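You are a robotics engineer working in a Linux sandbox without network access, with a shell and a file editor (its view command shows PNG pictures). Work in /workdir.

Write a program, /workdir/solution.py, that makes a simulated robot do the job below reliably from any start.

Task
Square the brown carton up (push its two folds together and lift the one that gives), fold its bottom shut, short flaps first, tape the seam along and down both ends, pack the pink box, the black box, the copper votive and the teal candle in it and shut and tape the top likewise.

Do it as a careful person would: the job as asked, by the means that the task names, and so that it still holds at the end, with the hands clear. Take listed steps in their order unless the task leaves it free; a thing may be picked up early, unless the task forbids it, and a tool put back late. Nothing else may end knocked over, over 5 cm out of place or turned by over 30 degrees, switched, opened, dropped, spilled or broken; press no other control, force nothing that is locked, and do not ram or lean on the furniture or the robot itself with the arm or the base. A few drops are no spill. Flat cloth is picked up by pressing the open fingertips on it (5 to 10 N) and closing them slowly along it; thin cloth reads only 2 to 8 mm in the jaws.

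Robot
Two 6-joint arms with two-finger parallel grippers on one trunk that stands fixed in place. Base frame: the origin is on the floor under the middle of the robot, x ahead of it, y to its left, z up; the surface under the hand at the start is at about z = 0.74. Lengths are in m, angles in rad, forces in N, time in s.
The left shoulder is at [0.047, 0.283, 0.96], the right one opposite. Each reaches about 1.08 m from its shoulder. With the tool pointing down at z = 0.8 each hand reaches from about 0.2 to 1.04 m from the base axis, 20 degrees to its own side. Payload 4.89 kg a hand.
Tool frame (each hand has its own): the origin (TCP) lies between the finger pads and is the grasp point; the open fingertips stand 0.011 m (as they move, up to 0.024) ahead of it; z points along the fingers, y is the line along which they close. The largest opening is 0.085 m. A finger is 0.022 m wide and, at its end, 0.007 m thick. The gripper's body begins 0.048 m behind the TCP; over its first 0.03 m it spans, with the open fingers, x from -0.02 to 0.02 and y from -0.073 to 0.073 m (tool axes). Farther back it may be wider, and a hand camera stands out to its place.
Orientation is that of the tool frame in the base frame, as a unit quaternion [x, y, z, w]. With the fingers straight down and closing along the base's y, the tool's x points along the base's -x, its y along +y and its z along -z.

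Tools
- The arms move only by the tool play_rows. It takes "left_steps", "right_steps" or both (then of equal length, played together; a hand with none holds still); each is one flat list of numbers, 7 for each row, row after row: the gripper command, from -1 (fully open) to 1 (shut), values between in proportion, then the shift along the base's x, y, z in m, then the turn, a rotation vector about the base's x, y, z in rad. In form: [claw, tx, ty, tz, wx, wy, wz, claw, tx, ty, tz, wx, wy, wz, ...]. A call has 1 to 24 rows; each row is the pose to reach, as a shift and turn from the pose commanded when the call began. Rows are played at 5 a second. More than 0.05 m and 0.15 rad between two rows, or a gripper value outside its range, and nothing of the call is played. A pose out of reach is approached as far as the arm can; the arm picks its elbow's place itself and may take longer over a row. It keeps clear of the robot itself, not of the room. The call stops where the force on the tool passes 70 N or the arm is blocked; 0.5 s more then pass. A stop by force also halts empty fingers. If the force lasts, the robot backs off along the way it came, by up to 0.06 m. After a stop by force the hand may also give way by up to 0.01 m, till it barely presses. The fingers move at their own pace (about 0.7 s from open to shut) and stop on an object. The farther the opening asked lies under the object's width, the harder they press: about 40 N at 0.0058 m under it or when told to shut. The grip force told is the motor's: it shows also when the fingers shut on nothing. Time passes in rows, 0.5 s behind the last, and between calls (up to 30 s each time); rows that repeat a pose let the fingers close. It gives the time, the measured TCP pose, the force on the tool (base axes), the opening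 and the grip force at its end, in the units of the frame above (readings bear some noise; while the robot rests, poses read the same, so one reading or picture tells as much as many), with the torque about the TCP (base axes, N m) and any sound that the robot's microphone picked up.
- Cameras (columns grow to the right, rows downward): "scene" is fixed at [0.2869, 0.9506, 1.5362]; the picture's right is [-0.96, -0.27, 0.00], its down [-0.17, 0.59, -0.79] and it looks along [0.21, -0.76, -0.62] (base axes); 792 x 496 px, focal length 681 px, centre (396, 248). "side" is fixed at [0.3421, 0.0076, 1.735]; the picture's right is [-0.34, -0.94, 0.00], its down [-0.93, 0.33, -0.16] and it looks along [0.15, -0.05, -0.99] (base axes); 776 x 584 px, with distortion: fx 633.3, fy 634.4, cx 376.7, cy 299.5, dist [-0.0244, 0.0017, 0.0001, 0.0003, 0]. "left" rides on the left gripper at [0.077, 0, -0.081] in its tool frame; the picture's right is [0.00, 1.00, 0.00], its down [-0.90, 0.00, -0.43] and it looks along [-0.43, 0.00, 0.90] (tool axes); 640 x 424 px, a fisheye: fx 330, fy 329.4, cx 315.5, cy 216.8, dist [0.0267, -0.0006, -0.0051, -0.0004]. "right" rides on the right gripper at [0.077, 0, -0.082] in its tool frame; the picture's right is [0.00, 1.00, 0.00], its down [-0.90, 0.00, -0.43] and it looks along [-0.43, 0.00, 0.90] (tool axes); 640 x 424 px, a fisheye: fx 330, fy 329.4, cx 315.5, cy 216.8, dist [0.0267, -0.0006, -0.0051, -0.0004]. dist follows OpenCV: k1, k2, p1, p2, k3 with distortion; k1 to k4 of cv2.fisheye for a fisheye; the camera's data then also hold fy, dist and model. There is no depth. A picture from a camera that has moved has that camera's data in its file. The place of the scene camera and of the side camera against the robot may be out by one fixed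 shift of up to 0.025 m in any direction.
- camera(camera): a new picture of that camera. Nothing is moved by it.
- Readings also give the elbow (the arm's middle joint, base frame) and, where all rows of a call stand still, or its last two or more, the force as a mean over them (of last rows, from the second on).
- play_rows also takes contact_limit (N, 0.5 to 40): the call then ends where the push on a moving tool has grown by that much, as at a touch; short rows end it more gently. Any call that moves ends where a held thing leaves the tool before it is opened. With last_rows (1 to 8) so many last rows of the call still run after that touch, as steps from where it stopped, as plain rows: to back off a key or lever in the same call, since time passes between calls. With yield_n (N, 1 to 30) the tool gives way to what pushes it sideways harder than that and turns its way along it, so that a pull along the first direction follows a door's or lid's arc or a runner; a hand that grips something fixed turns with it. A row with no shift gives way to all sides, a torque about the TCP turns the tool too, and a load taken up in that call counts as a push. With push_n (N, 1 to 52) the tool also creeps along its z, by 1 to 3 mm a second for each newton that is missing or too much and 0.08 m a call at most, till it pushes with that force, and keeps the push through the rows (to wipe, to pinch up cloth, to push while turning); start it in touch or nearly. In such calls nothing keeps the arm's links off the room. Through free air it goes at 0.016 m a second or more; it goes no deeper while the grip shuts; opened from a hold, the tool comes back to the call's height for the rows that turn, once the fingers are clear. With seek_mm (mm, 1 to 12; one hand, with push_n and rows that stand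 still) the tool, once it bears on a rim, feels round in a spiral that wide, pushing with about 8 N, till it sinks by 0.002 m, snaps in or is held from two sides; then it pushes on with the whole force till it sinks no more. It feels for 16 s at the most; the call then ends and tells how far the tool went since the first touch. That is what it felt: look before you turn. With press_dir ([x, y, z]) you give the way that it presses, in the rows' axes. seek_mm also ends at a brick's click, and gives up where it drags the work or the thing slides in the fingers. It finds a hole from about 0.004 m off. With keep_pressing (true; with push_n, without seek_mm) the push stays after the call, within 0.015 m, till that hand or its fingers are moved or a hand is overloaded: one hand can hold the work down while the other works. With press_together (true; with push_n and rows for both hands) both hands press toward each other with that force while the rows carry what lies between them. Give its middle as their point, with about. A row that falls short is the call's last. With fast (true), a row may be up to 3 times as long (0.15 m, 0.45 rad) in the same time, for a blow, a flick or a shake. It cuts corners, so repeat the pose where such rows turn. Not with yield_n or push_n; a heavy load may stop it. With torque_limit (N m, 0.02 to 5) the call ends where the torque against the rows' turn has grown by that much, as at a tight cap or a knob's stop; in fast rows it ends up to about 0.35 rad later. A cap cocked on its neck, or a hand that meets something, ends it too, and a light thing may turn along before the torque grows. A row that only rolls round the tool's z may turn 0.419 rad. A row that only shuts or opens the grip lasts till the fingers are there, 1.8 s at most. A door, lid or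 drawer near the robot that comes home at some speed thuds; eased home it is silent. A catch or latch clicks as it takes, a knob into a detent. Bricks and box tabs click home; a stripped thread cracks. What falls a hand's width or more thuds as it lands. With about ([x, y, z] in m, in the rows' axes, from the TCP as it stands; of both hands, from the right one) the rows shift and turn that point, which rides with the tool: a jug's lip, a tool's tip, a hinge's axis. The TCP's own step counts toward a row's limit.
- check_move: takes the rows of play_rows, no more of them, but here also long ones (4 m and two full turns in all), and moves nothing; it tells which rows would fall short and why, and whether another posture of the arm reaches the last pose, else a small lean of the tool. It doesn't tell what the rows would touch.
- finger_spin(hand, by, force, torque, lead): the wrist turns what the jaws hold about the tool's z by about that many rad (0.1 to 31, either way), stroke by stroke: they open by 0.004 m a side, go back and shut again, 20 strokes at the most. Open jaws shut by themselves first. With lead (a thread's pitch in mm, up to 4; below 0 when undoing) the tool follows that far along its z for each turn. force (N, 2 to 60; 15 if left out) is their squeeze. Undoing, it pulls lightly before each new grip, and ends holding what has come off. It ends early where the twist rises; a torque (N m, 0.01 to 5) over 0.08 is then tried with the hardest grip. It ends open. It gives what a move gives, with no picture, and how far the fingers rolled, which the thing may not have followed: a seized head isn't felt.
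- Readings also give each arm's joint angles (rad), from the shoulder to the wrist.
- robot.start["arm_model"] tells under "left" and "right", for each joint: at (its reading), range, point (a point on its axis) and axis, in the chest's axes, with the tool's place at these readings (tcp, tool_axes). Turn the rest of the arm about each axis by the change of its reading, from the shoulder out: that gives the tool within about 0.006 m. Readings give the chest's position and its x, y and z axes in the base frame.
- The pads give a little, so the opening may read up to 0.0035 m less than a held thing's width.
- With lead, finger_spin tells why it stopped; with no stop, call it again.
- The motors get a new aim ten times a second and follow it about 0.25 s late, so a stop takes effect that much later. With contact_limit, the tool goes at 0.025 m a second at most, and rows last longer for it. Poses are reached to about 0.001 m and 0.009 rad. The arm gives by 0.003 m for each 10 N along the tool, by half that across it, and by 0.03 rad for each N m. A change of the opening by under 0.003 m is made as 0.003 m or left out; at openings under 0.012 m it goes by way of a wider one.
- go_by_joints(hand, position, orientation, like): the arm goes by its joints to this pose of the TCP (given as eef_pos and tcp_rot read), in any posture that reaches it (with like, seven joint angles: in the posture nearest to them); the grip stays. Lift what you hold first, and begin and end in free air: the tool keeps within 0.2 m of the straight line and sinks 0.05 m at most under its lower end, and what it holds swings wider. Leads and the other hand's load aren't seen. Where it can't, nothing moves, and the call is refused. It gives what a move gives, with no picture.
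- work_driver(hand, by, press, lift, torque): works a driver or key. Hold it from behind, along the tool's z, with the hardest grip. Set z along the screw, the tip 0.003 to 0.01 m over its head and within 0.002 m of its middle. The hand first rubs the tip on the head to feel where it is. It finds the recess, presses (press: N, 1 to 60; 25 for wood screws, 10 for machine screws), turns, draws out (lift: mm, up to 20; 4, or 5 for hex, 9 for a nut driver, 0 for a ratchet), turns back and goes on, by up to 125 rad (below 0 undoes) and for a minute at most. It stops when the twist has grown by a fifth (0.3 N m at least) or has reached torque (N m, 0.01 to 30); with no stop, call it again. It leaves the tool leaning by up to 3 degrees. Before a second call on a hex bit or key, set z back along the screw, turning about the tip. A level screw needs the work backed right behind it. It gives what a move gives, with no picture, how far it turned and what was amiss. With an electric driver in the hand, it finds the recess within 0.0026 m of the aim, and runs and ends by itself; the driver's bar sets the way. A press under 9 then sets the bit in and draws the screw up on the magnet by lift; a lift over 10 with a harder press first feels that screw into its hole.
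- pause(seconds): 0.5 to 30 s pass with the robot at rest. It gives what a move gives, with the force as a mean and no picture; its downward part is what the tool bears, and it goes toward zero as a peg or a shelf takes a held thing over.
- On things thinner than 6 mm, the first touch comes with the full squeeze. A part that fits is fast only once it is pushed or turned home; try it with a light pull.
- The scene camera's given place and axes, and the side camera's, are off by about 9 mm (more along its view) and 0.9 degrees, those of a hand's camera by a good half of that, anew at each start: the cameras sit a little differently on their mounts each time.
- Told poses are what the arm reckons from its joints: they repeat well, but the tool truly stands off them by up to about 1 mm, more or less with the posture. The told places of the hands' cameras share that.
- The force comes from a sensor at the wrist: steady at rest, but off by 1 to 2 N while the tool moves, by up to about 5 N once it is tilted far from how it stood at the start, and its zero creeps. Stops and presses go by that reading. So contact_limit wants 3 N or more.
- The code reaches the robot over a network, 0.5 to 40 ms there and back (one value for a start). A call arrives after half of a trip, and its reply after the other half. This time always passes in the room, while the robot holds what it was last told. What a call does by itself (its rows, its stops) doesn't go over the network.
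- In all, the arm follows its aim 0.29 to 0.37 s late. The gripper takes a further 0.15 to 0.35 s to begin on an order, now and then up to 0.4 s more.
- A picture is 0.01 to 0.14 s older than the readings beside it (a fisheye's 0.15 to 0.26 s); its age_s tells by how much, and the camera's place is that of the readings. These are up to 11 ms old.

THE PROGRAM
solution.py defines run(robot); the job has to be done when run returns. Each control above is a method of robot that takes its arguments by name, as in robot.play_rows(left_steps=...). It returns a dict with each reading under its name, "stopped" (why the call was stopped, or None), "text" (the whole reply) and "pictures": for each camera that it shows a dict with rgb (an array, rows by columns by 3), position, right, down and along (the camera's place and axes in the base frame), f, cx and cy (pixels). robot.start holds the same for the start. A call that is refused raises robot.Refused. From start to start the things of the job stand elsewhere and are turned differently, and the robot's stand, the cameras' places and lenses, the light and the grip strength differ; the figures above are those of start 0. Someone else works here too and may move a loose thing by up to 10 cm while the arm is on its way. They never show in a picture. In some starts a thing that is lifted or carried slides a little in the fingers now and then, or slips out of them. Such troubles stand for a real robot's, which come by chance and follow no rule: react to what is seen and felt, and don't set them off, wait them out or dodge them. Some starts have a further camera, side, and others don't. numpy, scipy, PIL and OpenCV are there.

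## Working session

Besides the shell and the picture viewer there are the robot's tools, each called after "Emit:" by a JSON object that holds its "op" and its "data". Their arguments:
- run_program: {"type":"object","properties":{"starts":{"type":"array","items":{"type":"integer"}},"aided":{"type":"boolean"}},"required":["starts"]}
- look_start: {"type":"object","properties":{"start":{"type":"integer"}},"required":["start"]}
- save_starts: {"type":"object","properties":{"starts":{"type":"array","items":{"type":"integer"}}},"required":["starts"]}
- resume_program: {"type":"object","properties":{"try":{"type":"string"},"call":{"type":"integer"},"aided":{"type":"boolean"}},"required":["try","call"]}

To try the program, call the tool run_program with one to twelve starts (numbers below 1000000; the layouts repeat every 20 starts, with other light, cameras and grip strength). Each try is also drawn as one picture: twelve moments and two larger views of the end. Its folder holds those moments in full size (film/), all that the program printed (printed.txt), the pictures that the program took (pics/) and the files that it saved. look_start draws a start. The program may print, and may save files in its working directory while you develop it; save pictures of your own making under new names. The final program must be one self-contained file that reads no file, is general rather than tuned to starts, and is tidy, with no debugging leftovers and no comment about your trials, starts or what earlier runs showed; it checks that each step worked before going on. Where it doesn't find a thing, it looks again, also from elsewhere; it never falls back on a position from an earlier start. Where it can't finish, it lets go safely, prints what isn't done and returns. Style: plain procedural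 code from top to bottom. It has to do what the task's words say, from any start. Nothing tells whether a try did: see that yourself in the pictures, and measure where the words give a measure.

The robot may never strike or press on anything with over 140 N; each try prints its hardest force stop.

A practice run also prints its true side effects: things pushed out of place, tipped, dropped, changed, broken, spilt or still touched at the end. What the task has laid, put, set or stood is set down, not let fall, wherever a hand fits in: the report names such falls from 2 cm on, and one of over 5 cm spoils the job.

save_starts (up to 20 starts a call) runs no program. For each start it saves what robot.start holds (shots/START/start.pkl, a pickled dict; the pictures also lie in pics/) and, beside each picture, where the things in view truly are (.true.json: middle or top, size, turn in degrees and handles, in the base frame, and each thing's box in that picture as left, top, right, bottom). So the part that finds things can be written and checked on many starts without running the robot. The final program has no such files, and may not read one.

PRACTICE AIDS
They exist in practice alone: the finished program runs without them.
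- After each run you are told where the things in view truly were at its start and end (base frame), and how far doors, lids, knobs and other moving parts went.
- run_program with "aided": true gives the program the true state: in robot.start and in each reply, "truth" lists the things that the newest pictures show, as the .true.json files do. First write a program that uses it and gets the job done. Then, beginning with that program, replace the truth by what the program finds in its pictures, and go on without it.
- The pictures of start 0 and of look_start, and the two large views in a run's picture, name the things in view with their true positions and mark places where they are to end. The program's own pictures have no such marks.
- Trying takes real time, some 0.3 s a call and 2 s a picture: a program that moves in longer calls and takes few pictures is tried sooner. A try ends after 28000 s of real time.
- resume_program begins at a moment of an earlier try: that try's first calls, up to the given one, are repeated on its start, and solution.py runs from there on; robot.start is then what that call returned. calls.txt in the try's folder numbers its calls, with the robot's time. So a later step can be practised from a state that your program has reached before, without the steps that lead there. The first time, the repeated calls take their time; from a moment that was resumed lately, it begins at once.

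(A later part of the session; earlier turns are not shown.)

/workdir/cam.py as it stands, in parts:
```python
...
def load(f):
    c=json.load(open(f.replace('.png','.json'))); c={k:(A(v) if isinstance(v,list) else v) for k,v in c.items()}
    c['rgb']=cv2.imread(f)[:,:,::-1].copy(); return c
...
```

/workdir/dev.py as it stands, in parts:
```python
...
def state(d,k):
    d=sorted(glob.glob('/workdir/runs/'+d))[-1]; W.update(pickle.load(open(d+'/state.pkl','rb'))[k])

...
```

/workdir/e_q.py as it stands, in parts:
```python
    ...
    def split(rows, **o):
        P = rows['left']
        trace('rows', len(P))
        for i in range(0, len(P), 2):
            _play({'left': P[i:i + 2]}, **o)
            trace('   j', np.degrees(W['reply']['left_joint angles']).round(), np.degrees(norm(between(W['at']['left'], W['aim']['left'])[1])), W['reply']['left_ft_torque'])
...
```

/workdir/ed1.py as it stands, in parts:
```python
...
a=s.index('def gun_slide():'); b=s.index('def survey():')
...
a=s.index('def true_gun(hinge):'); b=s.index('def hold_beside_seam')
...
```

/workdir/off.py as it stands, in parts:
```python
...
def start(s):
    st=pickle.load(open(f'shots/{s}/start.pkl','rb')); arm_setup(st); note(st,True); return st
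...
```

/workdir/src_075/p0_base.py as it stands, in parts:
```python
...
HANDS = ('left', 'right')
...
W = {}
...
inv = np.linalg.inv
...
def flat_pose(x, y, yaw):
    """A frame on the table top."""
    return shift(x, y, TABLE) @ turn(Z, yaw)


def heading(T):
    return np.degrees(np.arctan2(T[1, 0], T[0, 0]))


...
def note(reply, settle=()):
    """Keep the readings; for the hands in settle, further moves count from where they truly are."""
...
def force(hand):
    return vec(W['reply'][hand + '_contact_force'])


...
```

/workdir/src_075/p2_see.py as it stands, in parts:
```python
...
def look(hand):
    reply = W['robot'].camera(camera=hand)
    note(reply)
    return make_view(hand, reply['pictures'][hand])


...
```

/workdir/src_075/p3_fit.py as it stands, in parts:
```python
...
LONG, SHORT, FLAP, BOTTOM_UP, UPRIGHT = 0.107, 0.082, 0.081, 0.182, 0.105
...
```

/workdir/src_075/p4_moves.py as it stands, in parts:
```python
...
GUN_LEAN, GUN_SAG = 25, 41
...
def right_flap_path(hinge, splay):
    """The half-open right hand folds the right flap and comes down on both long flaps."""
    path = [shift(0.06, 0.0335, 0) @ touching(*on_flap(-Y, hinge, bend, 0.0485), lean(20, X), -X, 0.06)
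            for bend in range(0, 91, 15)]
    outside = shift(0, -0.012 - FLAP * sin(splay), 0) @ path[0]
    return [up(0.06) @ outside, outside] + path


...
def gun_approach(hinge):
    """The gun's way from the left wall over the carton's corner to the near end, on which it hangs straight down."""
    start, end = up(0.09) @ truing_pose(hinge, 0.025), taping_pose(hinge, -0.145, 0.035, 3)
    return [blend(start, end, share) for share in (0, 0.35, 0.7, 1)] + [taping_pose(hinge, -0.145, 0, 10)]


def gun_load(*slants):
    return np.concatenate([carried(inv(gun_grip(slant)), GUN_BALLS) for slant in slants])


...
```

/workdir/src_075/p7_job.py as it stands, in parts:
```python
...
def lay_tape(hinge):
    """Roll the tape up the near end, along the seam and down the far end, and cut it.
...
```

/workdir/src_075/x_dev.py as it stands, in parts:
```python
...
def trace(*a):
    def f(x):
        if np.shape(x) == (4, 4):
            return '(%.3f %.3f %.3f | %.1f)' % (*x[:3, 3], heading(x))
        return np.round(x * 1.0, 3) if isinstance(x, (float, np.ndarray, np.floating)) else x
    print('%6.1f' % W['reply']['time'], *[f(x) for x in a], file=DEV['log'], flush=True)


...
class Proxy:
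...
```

View /workdir/runs/075_start704/film.png

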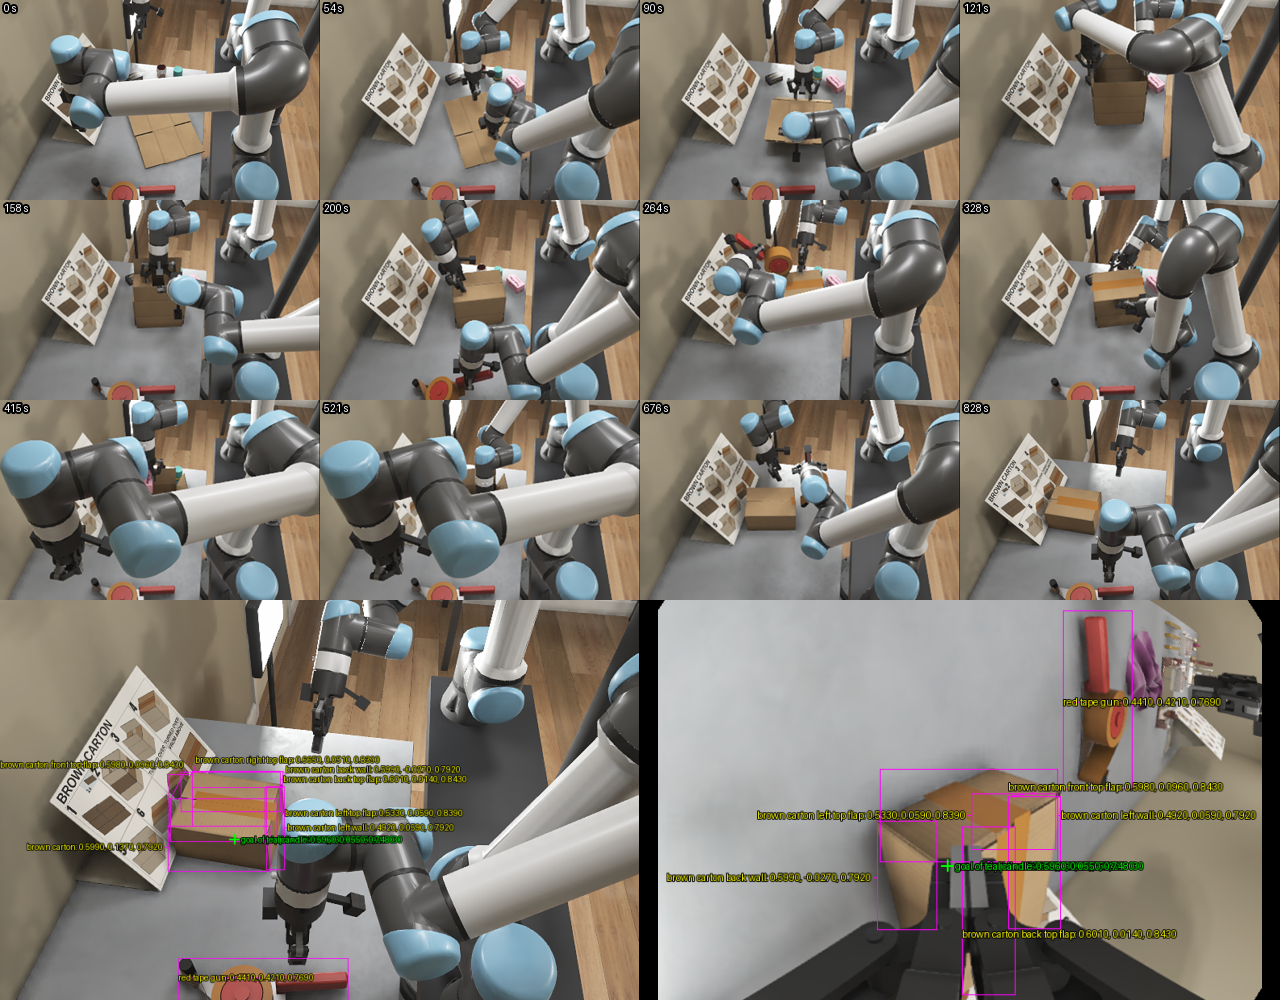

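View /workdir/runs/075_start716/film.png

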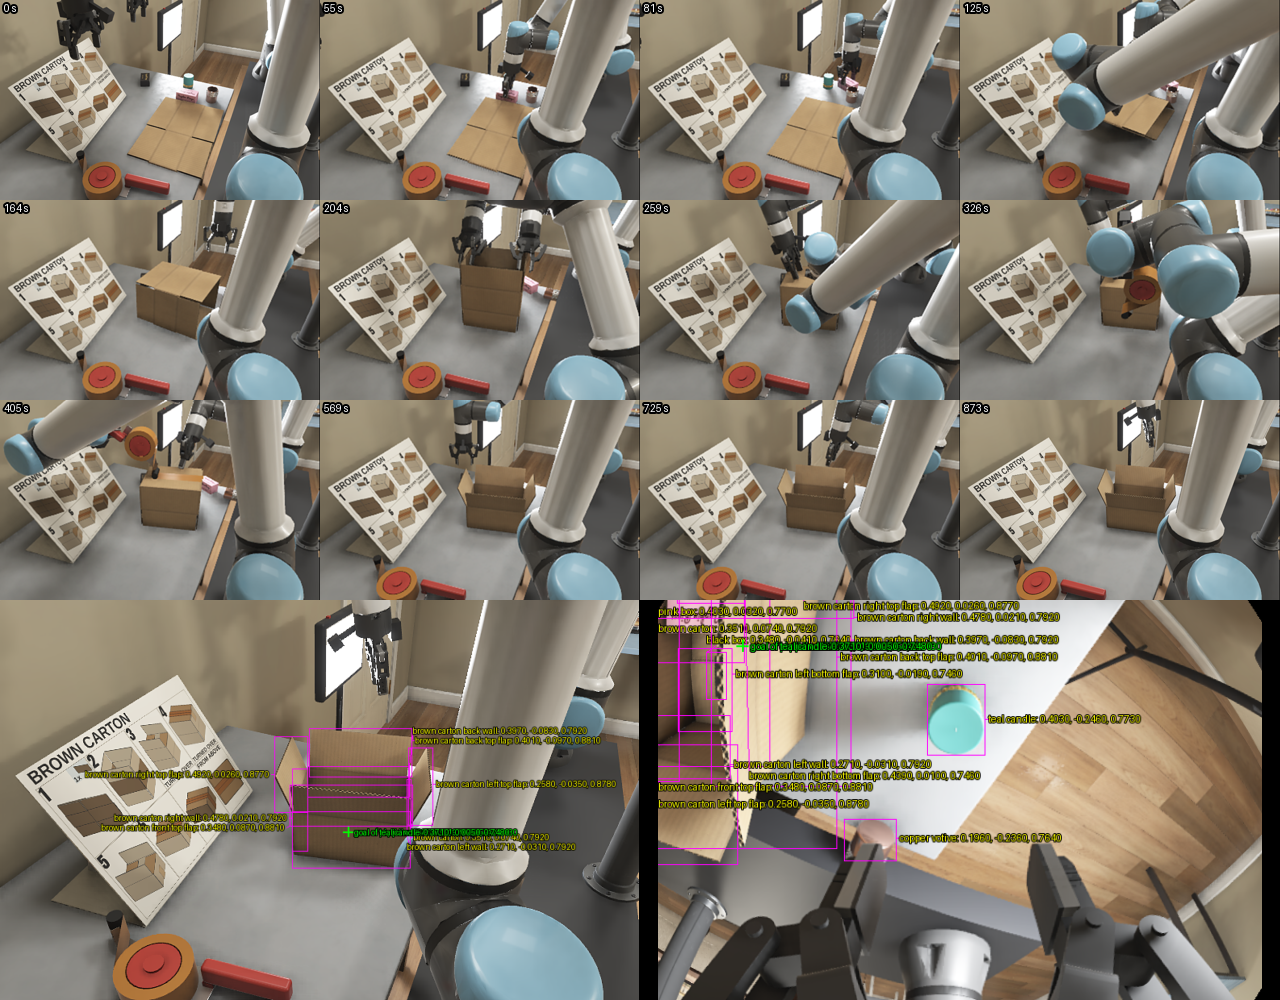

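```bash
cd /workdir && cat pv.py; cat src/x_dev.py; python3 - <<'E'
from PIL import Image, ImageDraw
import glob
d='runs/075_start716/pics/'
names=['276_right','290_right','302_right','304_right','306_right','308_right','310_right','312_right','314_right','317_right','328_right','336_right']
im=Image.new('RGB',(4*480,3*318))
for i,n in enumerate(names):
    p=Image.open(d+n+'.png').resize((480,318)); ImageDraw.Draw(p).text((5,5),n,fill='yellow'); im.paste(p,(i%4*480,i//4*318))
im.save('v/a.png')
E
sed -n 228,275p runs/075_start716/calls.txt | tr '\n' ';'
```

```text
"""pv.py RUN i j k ...: show program pictures by index"""
exec(open('/workdir/dev.py').read())
ims=[]
for a in sys.argv[1:]:
    if not a.lstrip('-').isdigit():
        D=sorted(glob.glob('runs/'+a))[-1]; P=pickle.load(open(D+'/views.pkl','rb')); fs=[f for f in sorted(glob.glob(D+'/pics/*.png')) if '/000_' not in f][-len(P):]
    else: ims.append(cv2.resize(cv2.imread(fs[int(a)])[:,:,::-1],(640,424)))
show(ims,cols=3 if len(ims)!=4 else 2,w=600)

import pickle, copy, traceback, time as _time
DEV = dict(log=open('log.txt', 'w'), pics=[], states={}, truth={})
np.set_printoptions(suppress=True, precision=3, linewidth=200)


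def trace(*a):
    def f(x):
        if np.shape(x) == (4, 4):
            return '(%.3f %.3f %.3f | %.1f)' % (*x[:3, 3], heading(x))
        return np.round(x * 1.0, 3) if isinstance(x, (float, np.ndarray, np.floating)) else x
    print('%6.1f' % W['reply']['time'], *[f(x) for x in a], file=DEV['log'], flush=True)


def snapshot(name):
    DEV['states'][name] = copy.deepcopy({k: v for k, v in W.items() if k != 'robot'})
    pickle.dump(DEV['states'], open('state.pkl', 'wb'))


class Proxy:
    def __init__(self, robot):
        self.r, self.start, self.Refused = robot, robot.start, robot.Refused

    def __getattr__(self, name):
        def call(**k):
            r = getattr(self.r, name)(**k)
            if name == 'camera':
                p = r['pictures'][k['camera']]
                t = r.get('truth') or []
                t = {x['name']: x for x in (t['things'] if isinstance(t, dict) else t)}
                DEV['truth'].update(t)
                DEV['pics'].append(dict({a: b for a, b in p.items() if a != 'rgb'}, hand=k['camera'], at=dict(W['at']), truth=t, t=W['reply']['time'],
                                        reply=W['reply'], askew=W['askew'], things=dict(W['things']), blocks=dict(W['blocks'])))
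                pickle.dump(DEV['pics'], open('views.pkl', 'wb'))
                c = t.get('brown carton')
                g = t.get('red tape gun')
                if g and 'left' in W['load'] and len(W['load']) == 1:
                    G = inv(W['at']['left'] @ inv(gun_grip(GUN_LEAN)))
                    m = apply(G, g['centre']) - 0.029 * Z
                    d = m + 0.029 * Z - apply(G, g['handles'][0])
                    trace('gun off', (m * 1000).round(), 'twist %.1f lean %.1f' % (np.degrees(np.arctan2(d[2], d[0])), np.degrees(np.arctan2(d[1], d[0])) - 10.8), W['reply']['left_ft_torque'])
                if c:
                    trace('  pic', len(DEV['pics']) - 1, k['camera'], 'TRUE', c['centre'], c.get('yaw'), c.get('tilt'),
                          ' '.join('%s=%d' % (''.join(w[0] for w in n.split()[2:]), x['now']) for n, x in sorted(t.items()) if 'now' in x and 'carton' in n))
                else:
                    trace('  pic', len(DEV['pics']) - 1, k['camera'])
            else:
                extra = ' | '.join(l for l in r['text'].split('\n') if not l.startswith(('left_', 'right_', 'time', 'chest', 'left joints', 'right joints')))
                print('%6.1f' % r['time'], '   .', *['%s%s F%s o%.0f' % (h[0], np.round(vec(r[h + '_eef_pos']) * 1000).astype(int).tolist(), r[h + '_contact_force'], r[h + '_opening'] * 1000) + ('g%.0f' % r[h + '_finger_force'] if r[h + '_finger_force'] > 2 and r[h + '_opening'] > .001 else '')
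                                                 for h in HANDS], extra[:230], file=DEV['log'], flush=True)
                if DEV.get('spy'):
                    note(r)
                    self.camera(camera='scene')
            return r
        return call


def run(robot):
    if not STATE:
        start_up(Proxy(robot))
    else:
        W['robot'] = Proxy(robot)
        W.update(pickle.loads(__import__('zlib').decompress(__import__('base64').b64decode(STATE))))
    for i, (what, step) in list(enumerate(STEPS))[FIRST:LAST]:
        snapshot(i)
        DEV['spy'] = i in SPY
        trace('=====', i, what)
        try:
            step()
        except (Exception, SystemExit) as why:
            print('FAILED', i, what, repr(why)[:200], 't=%.0f' % W['reply']['time'])
            trace(traceback.format_exc())
            W['robot'].camera(camera='scene')
            isinstance(why, SystemExit) or let_go()
            break
    else:
        snapshot(i + 1)
        print('done', i, 't=%.0f' % W['reply']['time'])
    W['robot'].camera(camera='scene')
228 513.9 s play_rows;229 515.7 s play_rows;230 522.0 s play_rows;231 523.2 s play_rows;232 526.2 s play_rows;233 528.1 s play_rows;234 530.4 s play_rows;235 530.4 s camera;236 530.5 s camera;237 534.6 s play_rows;238 534.6 s camera;239 536.0 s play_rows;240 538.9 s play_rows;241 540.7 s play_rows;242 542.7 s play_rows;243 544.2 s play_rows;244 547.2 s play_rows;245 556.6 s play_rows;246 558.5 s play_rows;247 561.3 s play_rows;248 565.8 s play_rows;249 569.1 s play_rows;250 569.1 s camera;251 570.4 s play_rows;252 573.2 s play_rows;253 575.1 s play_rows;254 577.1 s play_rows;255 578.5 s play_rows;256 581.2 s play_rows;257 590.6 s play_rows;258 592.4 s play_rows;259 595.3 s play_rows;260 601.9 s play_rows;261 601.9 s camera;262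 604.2 s play_rows;263 604.3 s camera;264 606.8 s play_rows;265 606.8 s camera;266 611.2 s play_rows;267 611.2 s camera;268 613.7 s play_rows;269 613.8 s camera;270 616.2 s play_rows;271 616.2 s camera;272 618.0 s play_rows;273 618.0 s camera;274 634.9 s play_rows;275 634.9 s camera;
```

View /workdir/v/a.png

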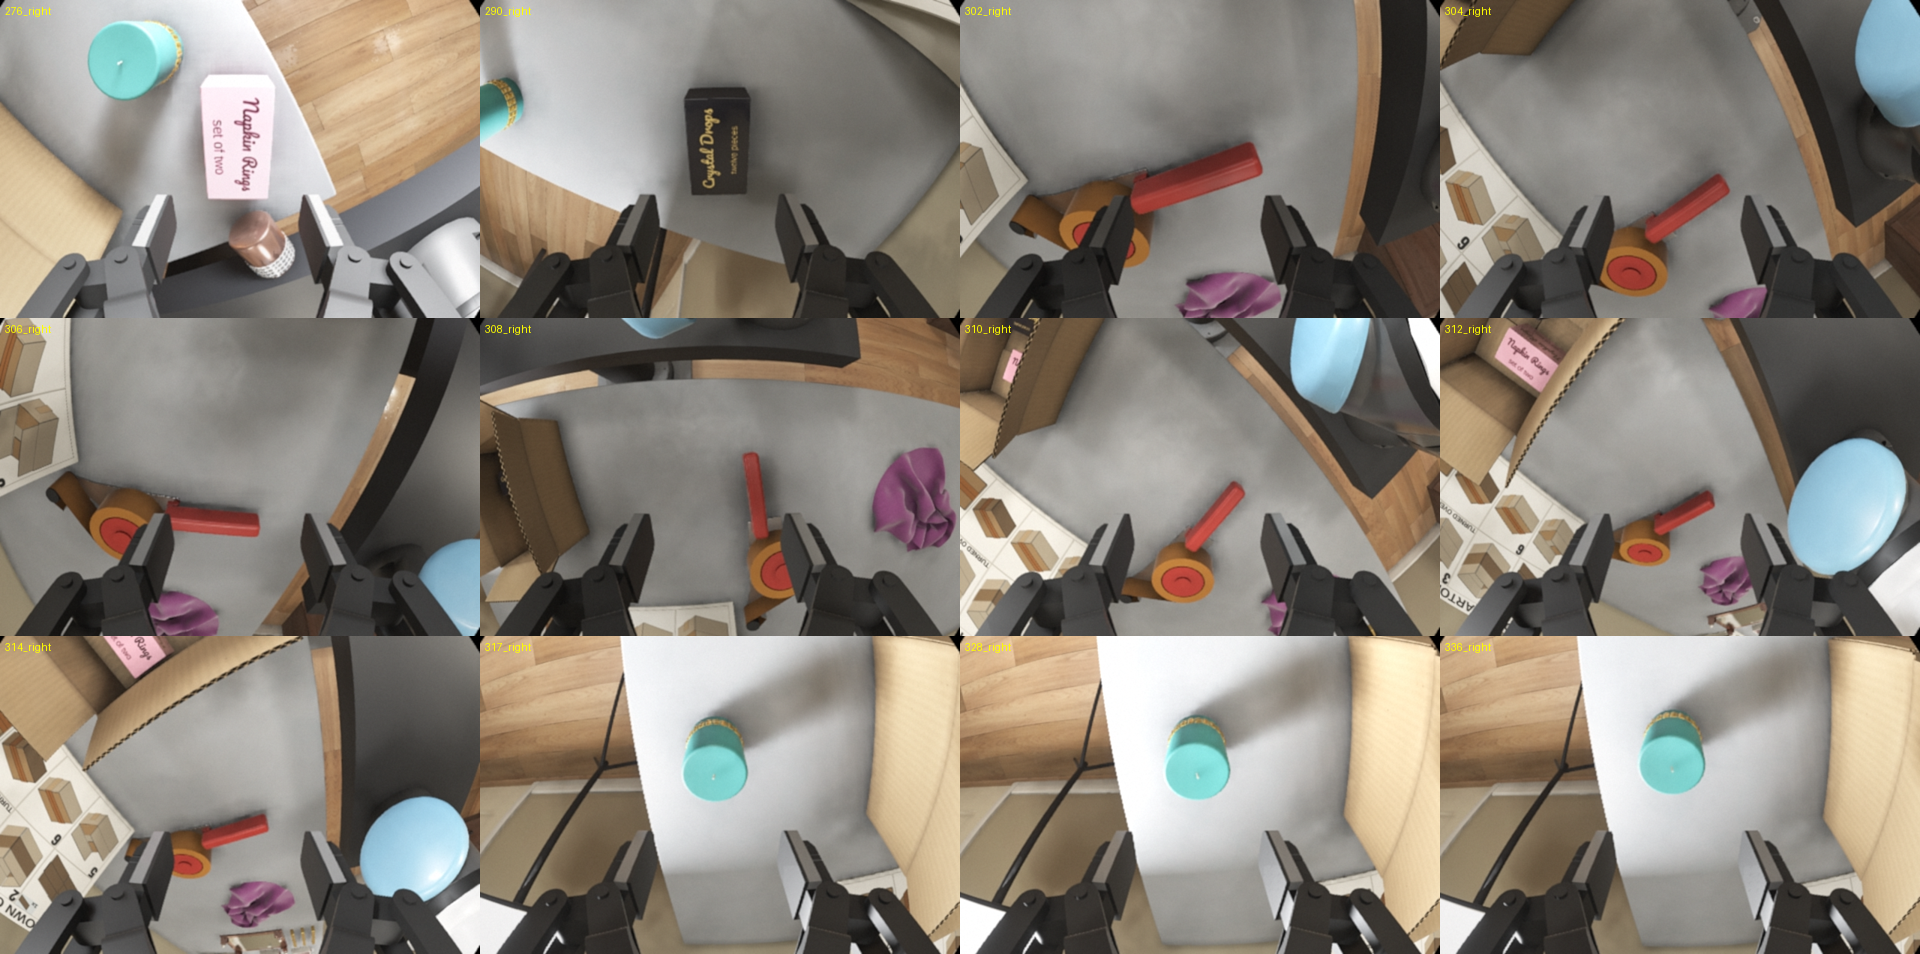

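```bash
cd /workdir && ls runs/075_start716/pics | grep png | tr '\n' ' '; sed -n 1,110p runs/075_start716/calls.txt | sed 's/ s play_rows//; s/ s camera/C/' | tr '\n' ';'; cat > sheet.py <<'E'
"""sheet.py RUNDIR name name ..."""
import sys,glob
from PIL import Image, ImageDraw
d=glob.glob('runs/'+sys.argv[1])[0]+'/'
names=sys.argv[2:]
cols=4 if len(names)>6 else 3 if len(names)>4 else 2
w=480 if cols==4 else 600; h=w*424//640
im=Image.new('RGB',(cols*w,-(-len(names)//cols)*h))
for i,n in enumerate(names):
    f=(glob.glob(d+'pics/%s*.png'%n)+glob.glob(d+'%s*.png'%n))[0]
    p=Image.open(f).convert('RGB').resize((w,h)); ImageDraw.Draw(p).text((5,5),f.split('/')[-1],fill='yellow'); im.paste(p,(i%cols*w,i//cols*h))
im.save('v/a.png')
E
```

```text
000_left.png 000_right.png 000_scene.png 000_side.png 003_left.png 004_right.png 007_left.png 008_right.png 011_left.png 012_right.png 014_left.png 015_right.png 018_right.png 028_right.png 042_left.png 043_right.png 054_left.png 055_right.png 071_left.png 072_right.png 075_right.png 084_right.png 086_right.png 089_right.png 091_right.png 093_right.png 096_right.png 098_right.png 102_left.png 103_right.png 114_left.png 115_right.png 139_left.png 141_left.png 154_left.png 156_left.png 158_left.png 173_left.png 175_left.png 180_left.png 182_left.png 229_left.png 235_left.png 236_right.png 239_left.png 240_right.png 248_left.png 249_right.png 252_left.png 253_right.png 261_left.png 262_right.png 273_left.png 274_right.png 276_right.png 290_right.png 302_right.png 304_right.png 306_right.png 308_right.png 310_right.png 312_right.png 314_right.png 317_right.png 328_right.png 336_right.png 347_right.png 358_right.png 368_right.png 379_right.png 1 1.1;2 3.5;3 3.6C;4 3.7C;5 7.0;6 7.0C;7 7.0C;8 12.3;9 12.4C;10 12.4C;11 15.9;12 16.0C;13 16.1C;14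 48.9;15 48.9C;16 50.4;17 53.2;18 55.0;19 56.3;20 58.0;21 59.0;22 60.4;23 60.5C;24 62.0;25 64.8;26 66.8;27 68.9;28 74.2;29 79.1;30 81.0;31 83.0;32 88.2;33 88.3C;34 88.4C;35 90.6;36 92.3;37 93.5;38 94.8;39 96.0;40 99.8;41 101.2;42 104.9;43 104.9C;44 105.0C;45 107.4;46 109.3;47 111.1;48 116.2;49 118.0;50 120.5;51 125.5;52 126.6;53 128.2;54 129.3;55 134.8;56 134.8C;57 134.9C;58 145.9;59 146.0C;60 147.5;61 150.3;62 152.3;63 154.1;64 156.0;65 156.8;66 158.1;67 158.2C;68 161.1;69 161.1C;70 163.8;71 163.8C;72 168.4;73 168.4C;74 171.2;75 171.2C;76 173.4;77 173.4C;78 176.7;79 176.7C;80 183.2;81 186.6;82 186.7C;83 186.7C;84 191.3;85 193.6;86 198.4;87 200.3;88 201.8;89 203.8;90 205.1;91 212.6;92 212.6C;93 212.7C;94 219.5;95 220.7;96 223.0;97 225.8;98 227.2;99 229.5;100 232.7;101 233.9;102 238.2;103 239.6;104 243.6;105 245.5;106 246.7;107 247.9;108 252.9;109 254.5;110 258.5;
```

```bash
cd /workdir && python3 sheet.py 075_start716 018 028 043 055 072 075 084 086 089 091 093 096 098 103 115 071
```

```text
(no output)
```

View /workdir/v/a.png

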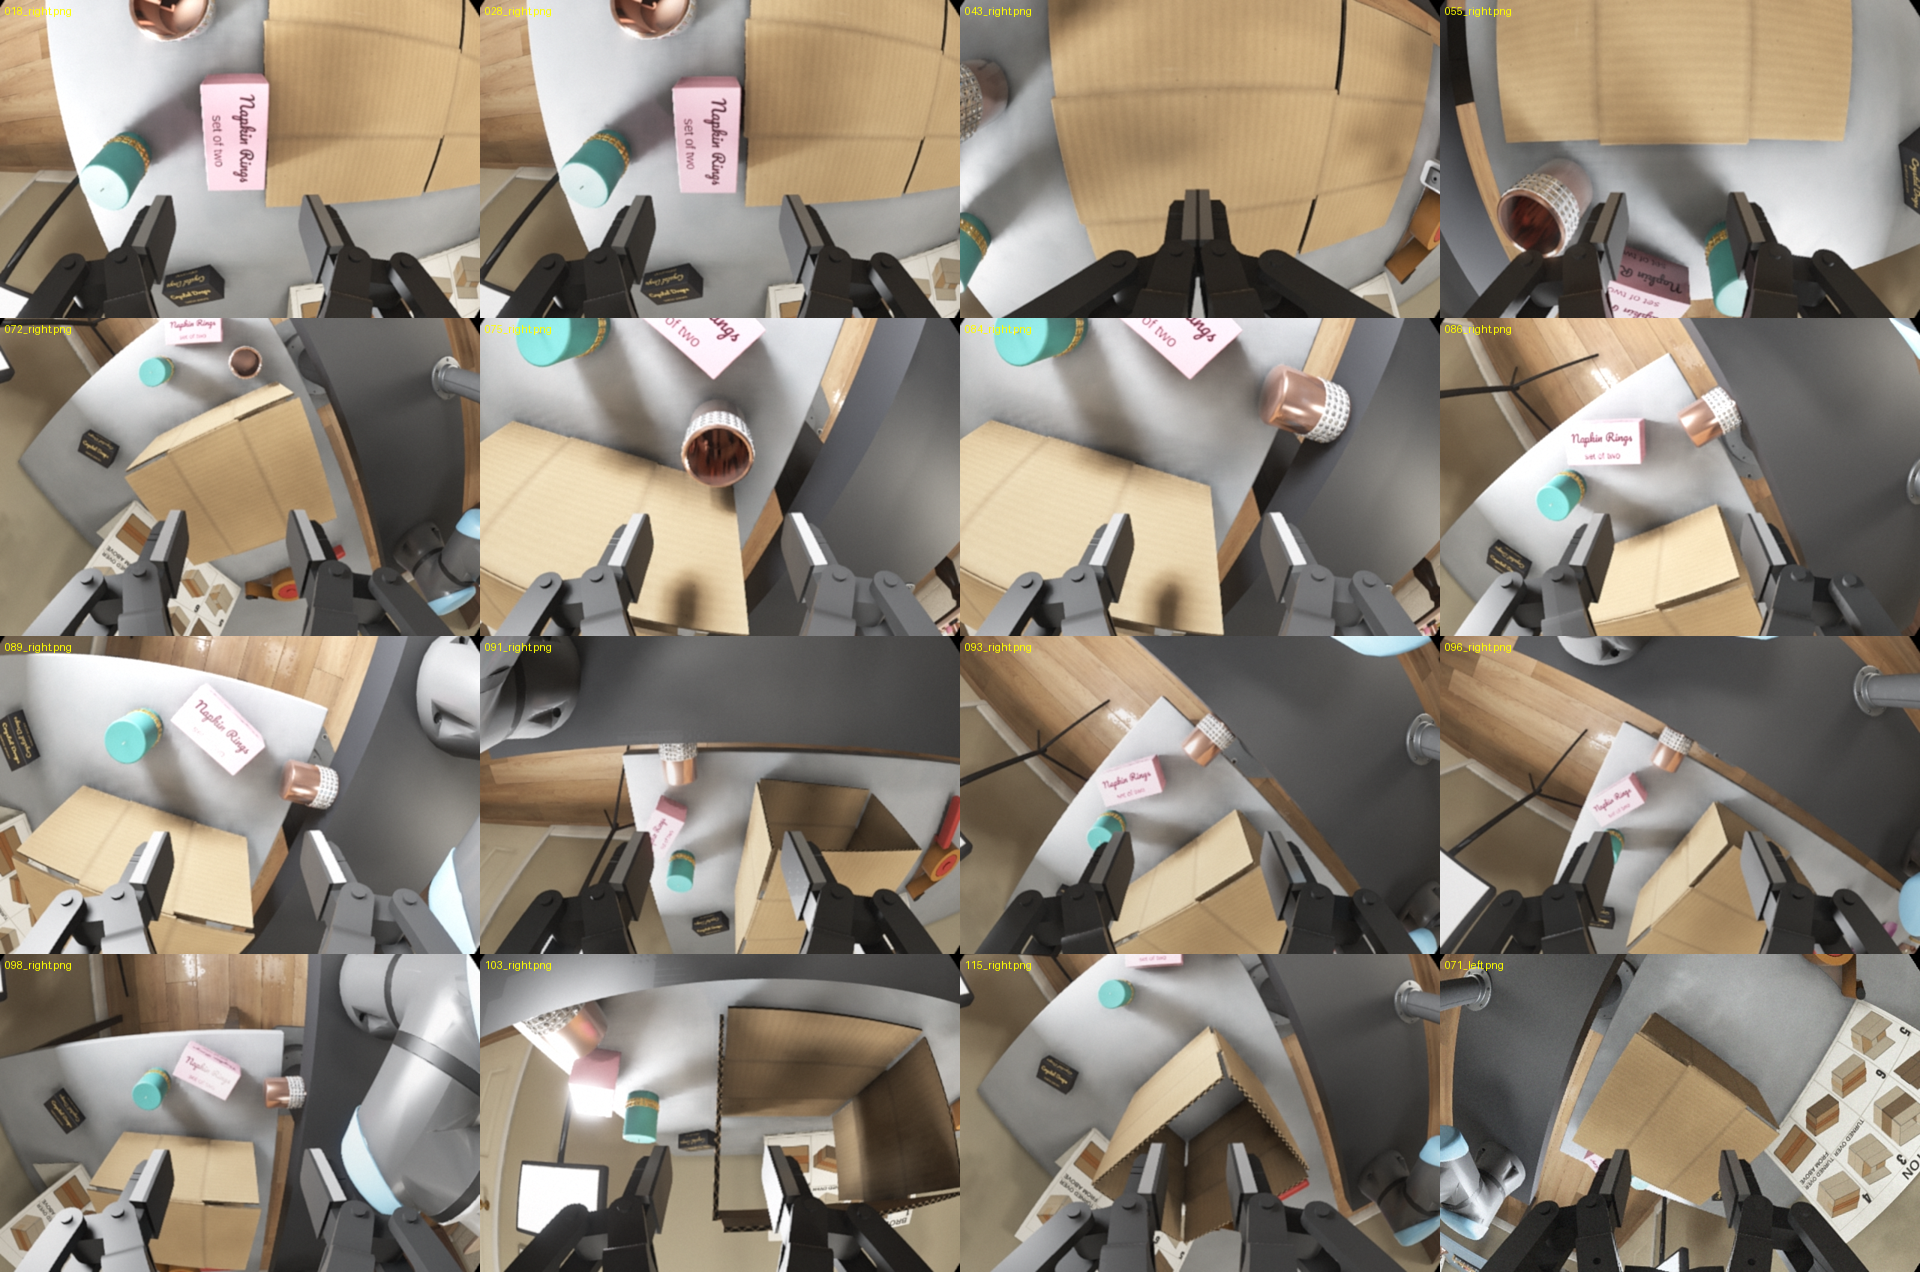

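```bash
cd /workdir && ls runs/075_start704/pics | grep png | tail -14 | tr '\n' ' '; sed -n 270,380p runs/075_start704/calls.txt | sed 's/ s play_rows//; s/ s camera/C/' | tr '\n' ';'; python3 sheet.py 075_start704 311 315 317 365 371 373 375 390 392 420 film/10 film/11
```

```text
292_left.png 294_left.png 296_left.png 309_left.png 311_left.png 315_left.png 317_left.png 365_left.png 371_left.png 373_left.png 375_left.png 390_left.png 392_left.png 420_left.png 270 618.5C;271 627.4;272 629.9;273 631.7;274 631.7C;275 636.3;276 636.3C;277 638.5;278 639.8;279 641.0;280 642.2;281 643.4;282 644.6;283 645.9;284 647.1;285 648.3;286 650.0;287 653.2;288 656.2;289 657.6;290 658.9;291 660.1;292 661.3;293 662.5;294 663.8;295 665.0;296 666.2;297 667.4;298 669.6;299 670.9;300 672.1;301 674.1;302 676.2;303 678.6;304 680.6;305 681.8;306 683.1;307 685.7;308 686.9;309 688.1;310 691.6;311 692.8;312 694.0;313 696.9;314 698.1;315 699.3;316 702.1;317 703.4;318 705.4;319 708.4;320 714.9;321 714.9C;322 718.3;323 720.0;324 721.8;325 723.2;326 726.5;327 726.5C;328 729.0;329 729.0C;330 733.9;331 733.9C;332 735.3;333 737.7;334 739.7;335 742.6;336 744.2;337 746.0;338 747.2;339 748.5;340 749.7;341 750.9;342 755.0;343 757.4;344 759.3;345 759.3C;346 763.9;347 763.9C;348 766.1;349 767.3;350 768.5;351 769.7;352 771.0;353 772.2;354 773.4;355 774.6;356 775.9;357 777.1;358 778.7;359 781.9;360 785.0;361 786.4;362 787.6;363 789.6;364 791.7;365 794.3;366 795.5;367 796.7;368 800.1;369 803.0;370 804.2;371 806.4;372 807.4;373 812.3;374 812.3C;375 815.7;376 817.4;377 819.4;378 820.8;379 824.7;380 828.5;
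```

View /workdir/v/a.png

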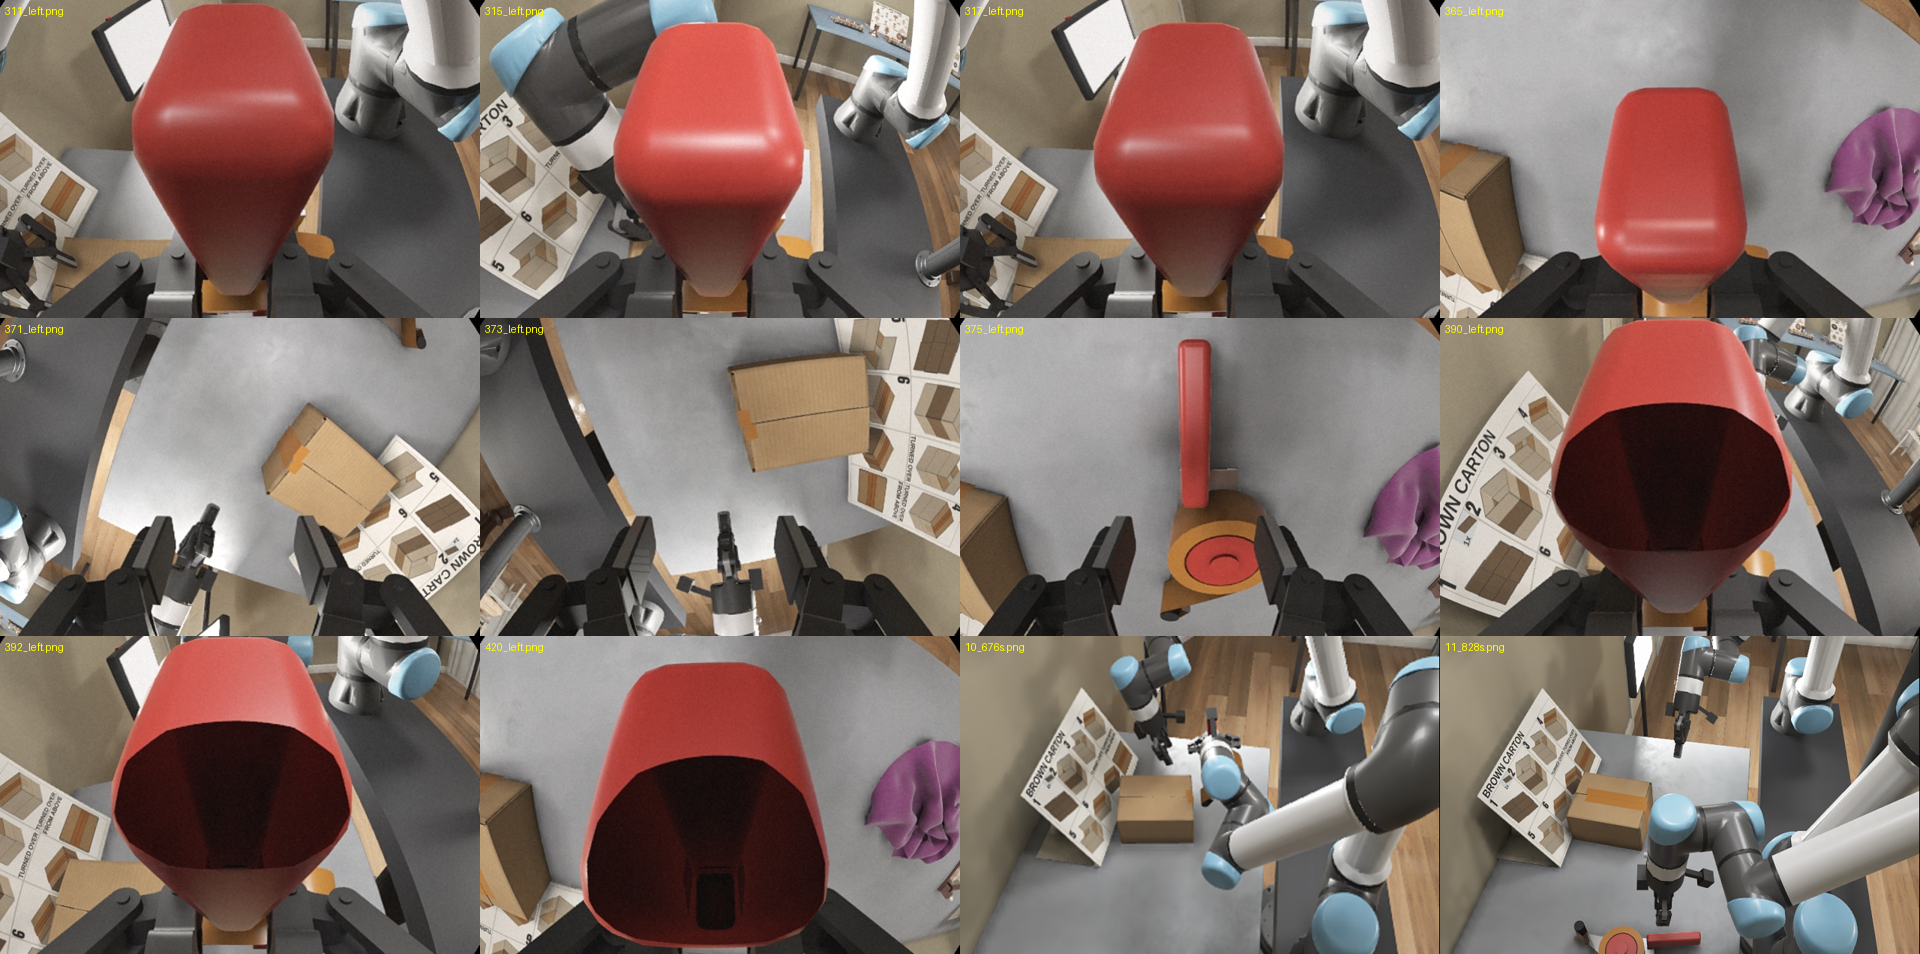

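```bash
cd /workdir && ls -d runs/07[0-4]* | tr '\n' ' '; cat e_w2.py; cat lg | head -30; cat tp
```

```text
runs/070_start310 runs/071_start205 runs/071_start208 runs/071_start301 runs/071_start304 runs/071_start310 runs/071_start311 runs/071_start409 runs/071_start416 runs/071_start417 runs/071_start418 runs/072_start310 runs/072_start311 runs/072_start416 runs/072_start503 runs/072_start504 runs/072_start509 runs/072_start516 runs/072_start519 runs/073_start311 runs/074_start600 runs/074_start601 runs/074_start602 runs/074_start605 runs/074_start606 runs/074_start607 runs/074_start608 runs/074_start611 runs/074_start612 runs/074_start613 runs/074_start614 runs/074_start615 

def walls(hinge, ends=(-1, 1), hand='right'):
    F = W['things']['carton']
    for e in ends:
        best = None
        for back, aside, high in itertools.product((0.1, 0.13, 0.07), (0, -0.05, 0.05, -0.1, 0.1), (0.08, 0.12, 0.16, 0.2)):
            eye, tg = apply(F, (e * (LONG + back), aside, hinge + high)), apply(F, (e * LONG, 0, hinge - 0.03))
            for turn_ in (0, 60, -60):
                T = viewpoint(hand, eye, tg, turn(Z, turn_)[:3, :3] @ unit((tg - eye) * (1, 1, 0)))
                q = {h: solve_joints(h, T if h == hand else W['aim'][h]) for h in HANDS}
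                fr = room(q, obstacles(), dict.fromkeys(HANDS, WIDE), only=hand)
                c = (high + 0.03) / back + 5 * abs(aside) + abs(turn_) / 200
                if fr > 0.025 and (best is None or c < best[0]):
                    best = c, T
        if best:
            travel(**{hand: best[1]}, **{hand + '_gap': WIDE})
            trace('WALL', e, hinge, len(DEV['pics']))
            look(hand)


def checked(hinge):
    tape_seam(hinge)
    travel(left=AWAY)
    W['robot'].camera(camera='scene')
    walls(hinge)


STEPS[4] = ('tape its bottom', lambda: checked(BOTTOM_UP))
STEPS[9] = ('tape its top', lambda: checked(UPRIGHT))
_lay = lay_tape


def lay_tape(hinge):
    look('left')
    r = _lay(hinge)
    look('left')
    return r
#!/usr/bin/env python3
"""lg RUN [FIRST [LAST]] [-q]: compact log"""
import sys,glob,re
a=[x for x in sys.argv[1:] if x[0]!='-']; q='-q' in sys.argv
d=sorted(glob.glob('/workdir/runs/'+a[0]))[-1]; lo=int(a[1]) if len(a)>1 else 0; hi=int(a[2]) if len(a)>2 else (lo if len(a)>1 else 99)
k=-1; out=[]; last={}; lt=None
for l in open(d+'/log.txt'):
    l=l.rstrip()
    m=re.search(r'===== (\d+)',l)
    if m: k=int(m[1])
    if not lo<=k<=hi or l.startswith(('    ~','  File "/nix')) or l.strip().startswith(('~','^')): continue
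    l=re.sub(r'; the commanded pose.*| \(the readings.*','',l).replace('the force on the tool changed by as much as was asked','TOUCH').replace('stopped in row','@').replace(', ',',')
    l=re.sub(r'stops so far[^|]*\|?','',l); l=re.sub(r' +',' ',l)
    if ' . l[' in l:
        if q and '@' not in l and 'heard' not in l: continue
        for h in 'lr':
            m=re.search(h+r'\[([^]]*)\] F\[([^]]*)\] o(\d+)(g\d+)?',l); p=list(map(float,(m[1]+','+m[2]+','+m[3]).split(',')))
            if h in last and max(abs(x-y) for x,y in zip(p,last[h]))<1.6: l=l.replace(m[0],'')
            else: last[h]=p; l=l.replace(m[0],'%s[%s] F%s o%s'%(h,m[1],','.join('%d'%round(x) for x in p[3:6]),m[3]+(m[4] or '')))
        out.append(re.sub(r' +',' ',l.replace(' . ',' '))[:200])
    elif ' pic ' in l:
        t=l.split('TRUE')[1] if 'TRUE' in l else ''
        t=re.sub(r' (bw|rw)=\d+| \w[tb]f=0(?= |$)','',t)
        if 'scene' in l:
            if t!=lt and out: out[-1]+=' >>'+t
        elif t!=lt or not q: out.append(' '.join(l.split()[:4])+(t if t!=lt else ''))
        lt=t
    elif 'gun off' in l: out[-1]+=' G'+re.sub(r'.*gun off|twist |lean |\[[^]]*\]$','',l)
    else: out.append(l[:200])
print('\n'.join(out))
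#!/bin/bash
# tp RUN: compact taping summary
for d in runs/$1; do echo "== $d"; grep -v "^ *[0-9.]* *\. " $d/log.txt | grep -E "=====  *[49]|wall|tape|near,|gun off|handle|LAID" | grep -v " pic \|File\|Stuck\|STEPS\|tape_seam" | sed 's/  */ /g; s/\[[-0-9.]*, [-0-9.]*, [-0-9.]*\]//g; s/gun off /G/; s/tape heard/H/; s/near, top, beyond, far/N/; s/ twist / tw/; s/ lean / le/; s/^ *[0-9.]* //; s/True/T/g; s/False/F/g; s/\([0-9]\.[0-9]\)[0-9][0-9] \([0-9]*\)$/\1 \2/' | awk '{printf "%s; ", $0} /LAID|=====/{print ""}'; echo; done
```

```bash
cd /workdir && cat > e_rep.py <<'E'

_run = run


def run(robot):
    W['robot'] = Proxy(robot)
    W.update(pickle.loads(__import__('zlib').decompress(__import__('base64').b64decode(STATE))))
    note(robot.start, HANDS)
    print(robot.start['text'])
    W['grip'].update(left=0, right=0.06)
    W['load'] = {'left': gun_load(GUN_LEAN)}
    F = W['at']['left'] @ inv(gun_approach(UPRIGHT)[-1])
    trace('frame from hand', F, F[:3, :3])
    F = flat_pose(F[0, 3], F[1, 3], heading(F))
    W['things']['carton'] = F
    trace('right in frame', inv(F) @ W['at']['right'], (inv(F) @ W['at']['right'])[:3, 3], right_flap_path(UPRIGHT, 0)[-1][:3, 3], force('right'))
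    W['aim']['left'] = F @ gun_approach(UPRIGHT)[-1]
    W['tare'] = force('right') - 12 * Z
    W['robot'].camera(camera='scene')
    look('left')
    look('right')
    DEV['spy'] = True
    global hold_beside_seam
    def hold_beside_seam(hinge):
        raise SystemExit
    try:
        trace(lay_tape(UPRIGHT))
    except (Exception, SystemExit) as why:
        print(repr(why))
    look('left')
E
python3 - <<'E'
import pickle
print(pickle.load(open('runs/072_start504/state.pkl','rb')).keys())
E
EXP=e_rep.py ./mk 9 072_start504 9
```

```text
dict_keys([0, 1, 2, 3, 4, 5, 6, 7, 8, 9])
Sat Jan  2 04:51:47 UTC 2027
resume 072_start504 call ['305', '695.0', 's', 'play_rows']
```

Emit:
{"op": "resume_program", "data": {"try": "075_start704", "call": 275, "aided": true}}

```text
start 704: the program ran to its end; ended at 676 s after 56 calls; force stops 0; side effects: carton back top is still touched; carton front top is still touched; tape gun is still touched; picture: runs/076_start704/film.png
truly, at the start (base frame, m): brown carton middle [0.347, 0.143, 0.742], turned -63.0 degrees; pink box middle [0.253, -0.196, 0.763], turned -48.0 degrees; brown carton inside top [0.307, 0.123, 0.823], turned -63.0 degrees; black box middle [0.567, -0.193, 0.757], turned -139.0 degrees; copper votive middle [0.433, -0.25, 0.771], turned -37.0 degrees; teal candle middle [0.347, -0.245, 0.773], turned 101.0 degrees; video lamp switch middle [0.65, -0.502, 1.033], slid to 0.008 (shut 0.0, open 0.008); red tape gun middle [0.436, 0.416, 0.769], turned 11.0 degrees; brown carton left top flap middle [0.413, 0.205, 0.748], turned to 0.0 degrees (shut 90.0, open 0.0); brown carton front top flap middle [0.428, 0.185, 0.742], turned to 0.0 degrees (shut 90.0, open 0.0);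 brown carton right wall middle [0.431, -0.022, 0.745], turned to 2.0 degrees (shut 90.0, open 0.0); brown carton right bottom flap middle [0.353, -0.061, 0.745], turned to -0.0 degrees (shut 90.0, open 0.0); brown carton back wall middle [0.419, 0.001, 0.751], turned to 178.0 degrees (shut 90.0, open 0.0); brown carton right top flap middle [0.509, 0.018, 0.745], turned to -0.0 degrees (shut 90.0, open 0.0); brown carton back bottom flap middle [0.338, -0.041, 0.751], turned to 0.0 degrees (shut 90.0, open 0.0); carton leaflet middle [0.743, 0.009, 0.873], turned -91.0 degrees
truly, at the end (base frame, m): brown carton middle [0.405, 0.084, 0.792], turned 13.0 degrees; pink box middle [0.454, 0.043, 0.77], turned 103.0 degrees; brown carton inside top [0.423, 0.004, 0.748], turned 13.0 degrees; black box middle [0.398, -0.032, 0.764], turned 103.0 degrees; copper votive middle [0.475, -0.034, 0.778], turned -113.0 degrees; teal candle middle [0.379, 0.045, 0.78], turned -171.0 degrees; brown carton right top flap middle [0.491, 0.018, 0.839], turned to 89.7 degrees (shut 90.0, open 0.0); brown carton back top flap middle [0.439, -0.034, 0.843], turned to 90.0 degrees (shut 90.0, open 0.0); brown carton right wall middle [0.531, 0.029, 0.792], turned to 87.6 degrees (shut 90.0, open 0.0); brown carton front top flap middle [0.414, 0.045, 0.843], turned to 90.0 degrees (shut 90.0, open 0.0); red tape gun middle [0.324, -0.02, 0.98], turned -166.0 degrees; brown carton back wall middle [0.448, -0.074, 0.792], turned to 92.4 degrees (shut 90.0, open 0.0); brown carton left top flap middle [0.361, -0.008, 0.839], turned to 89.7 degrees (shut 90.0, open 0.0); brown carton back bottom flap middle [0.439, -0.034, 0.742], turned to 90.0 degrees (shut 90.0, open 0.0); brown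 carton front bottom flap middle [0.414, 0.045, 0.742], turned to 90.0 degrees (shut 90.0, open 0.0); brown carton left bottom flap middle [0.361, -0.008, 0.745], turned to 89.7 degrees (shut 90.0, open 0.0)
truly, parts that move: video lamp switch slides from 0 (shut) to 8 (open) mm: 8 at the start, 8 to 8 on the way, 8 at the end; brown carton left top flap turns from 90 (shut) to 0 (open) degrees: 0 at the start, -47.4 to 90 on the way, 89.7 at the end; brown carton front top flap turns from 90 (shut) to 0 (open) degrees: 0 at the start, -45.4 to 90.3 on the way, 90 at the end; brown carton right wall turns from 90 (shut) to 0 (open) degrees: 2 at the start, 2 to 135 on the way, 87.6 at the end; brown carton right bottom flap turns from 90 (shut) to 0 (open) degrees: -0 at the start, -0.4 to 93.6 on the way, 89.7 at the end; brown carton back wall turns from 90 (shut) to 0 (open) degrees: 178 at the start, 45 to 178 on the way, 92.4 at the end; brown carton right top flap turns from 90 (shut) to 0 (open) degrees: -0 at the start, -43.1 to 90 on the way, 89.7 at the end; brown carton back bottom flap turns from 90 (shut) to 0 (open) degrees: 0 at the start, 0 to 90.3 on the way, 90 at the end
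time: 636.3
left_eef_pos: [0.2225, -0.0448, 1.0293]
left_tcp_rot: [0.631, -0.558, 0.461, 0.278]
left_contact_force: [-1.0, 2.9, -2.3]
left_mean force: [-1.39, 3.1, -2.15]
left_ft_torque: [0.08, 0.06, -0.03]
left_opening: 0.022
left_finger_force: 27.7
left_joint angles: [0.695, -0.007, 0.0, 2.635, 3.698, 1.056, 2.695]
left_elbow: [0.053, 0.4158, 1.385]
right_eef_pos: [0.4902, 0.018, 0.8652]
right_tcp_rot: [-0.107, 0.979, -0.02, -0.17]
right_contact_force: [0.5, -4.2, 12.3]
right_mean force: [0.47, -4.14, 12.38]
right_ft_torque: [0.12, -0.06, -0.11]
right_opening: 0.062
right_finger_force: 4.5
right_joint angles: [0.532, 0.581, 0.0, 1.494, 1.747, 1.47, 0.298]
right_elbow: [0.258, -0.295, 1.3151]
left joints allow a turn about the tool's z of: [5.76, -0.349]
chest position: [-0.0002, 0.0, 0.96]
chest axes: [[1.0, 0.0, 0.0002], [0.0, 1.0, 0.0001], [-0.0002, -0.0001, 1.0]]
SystemExit()
```

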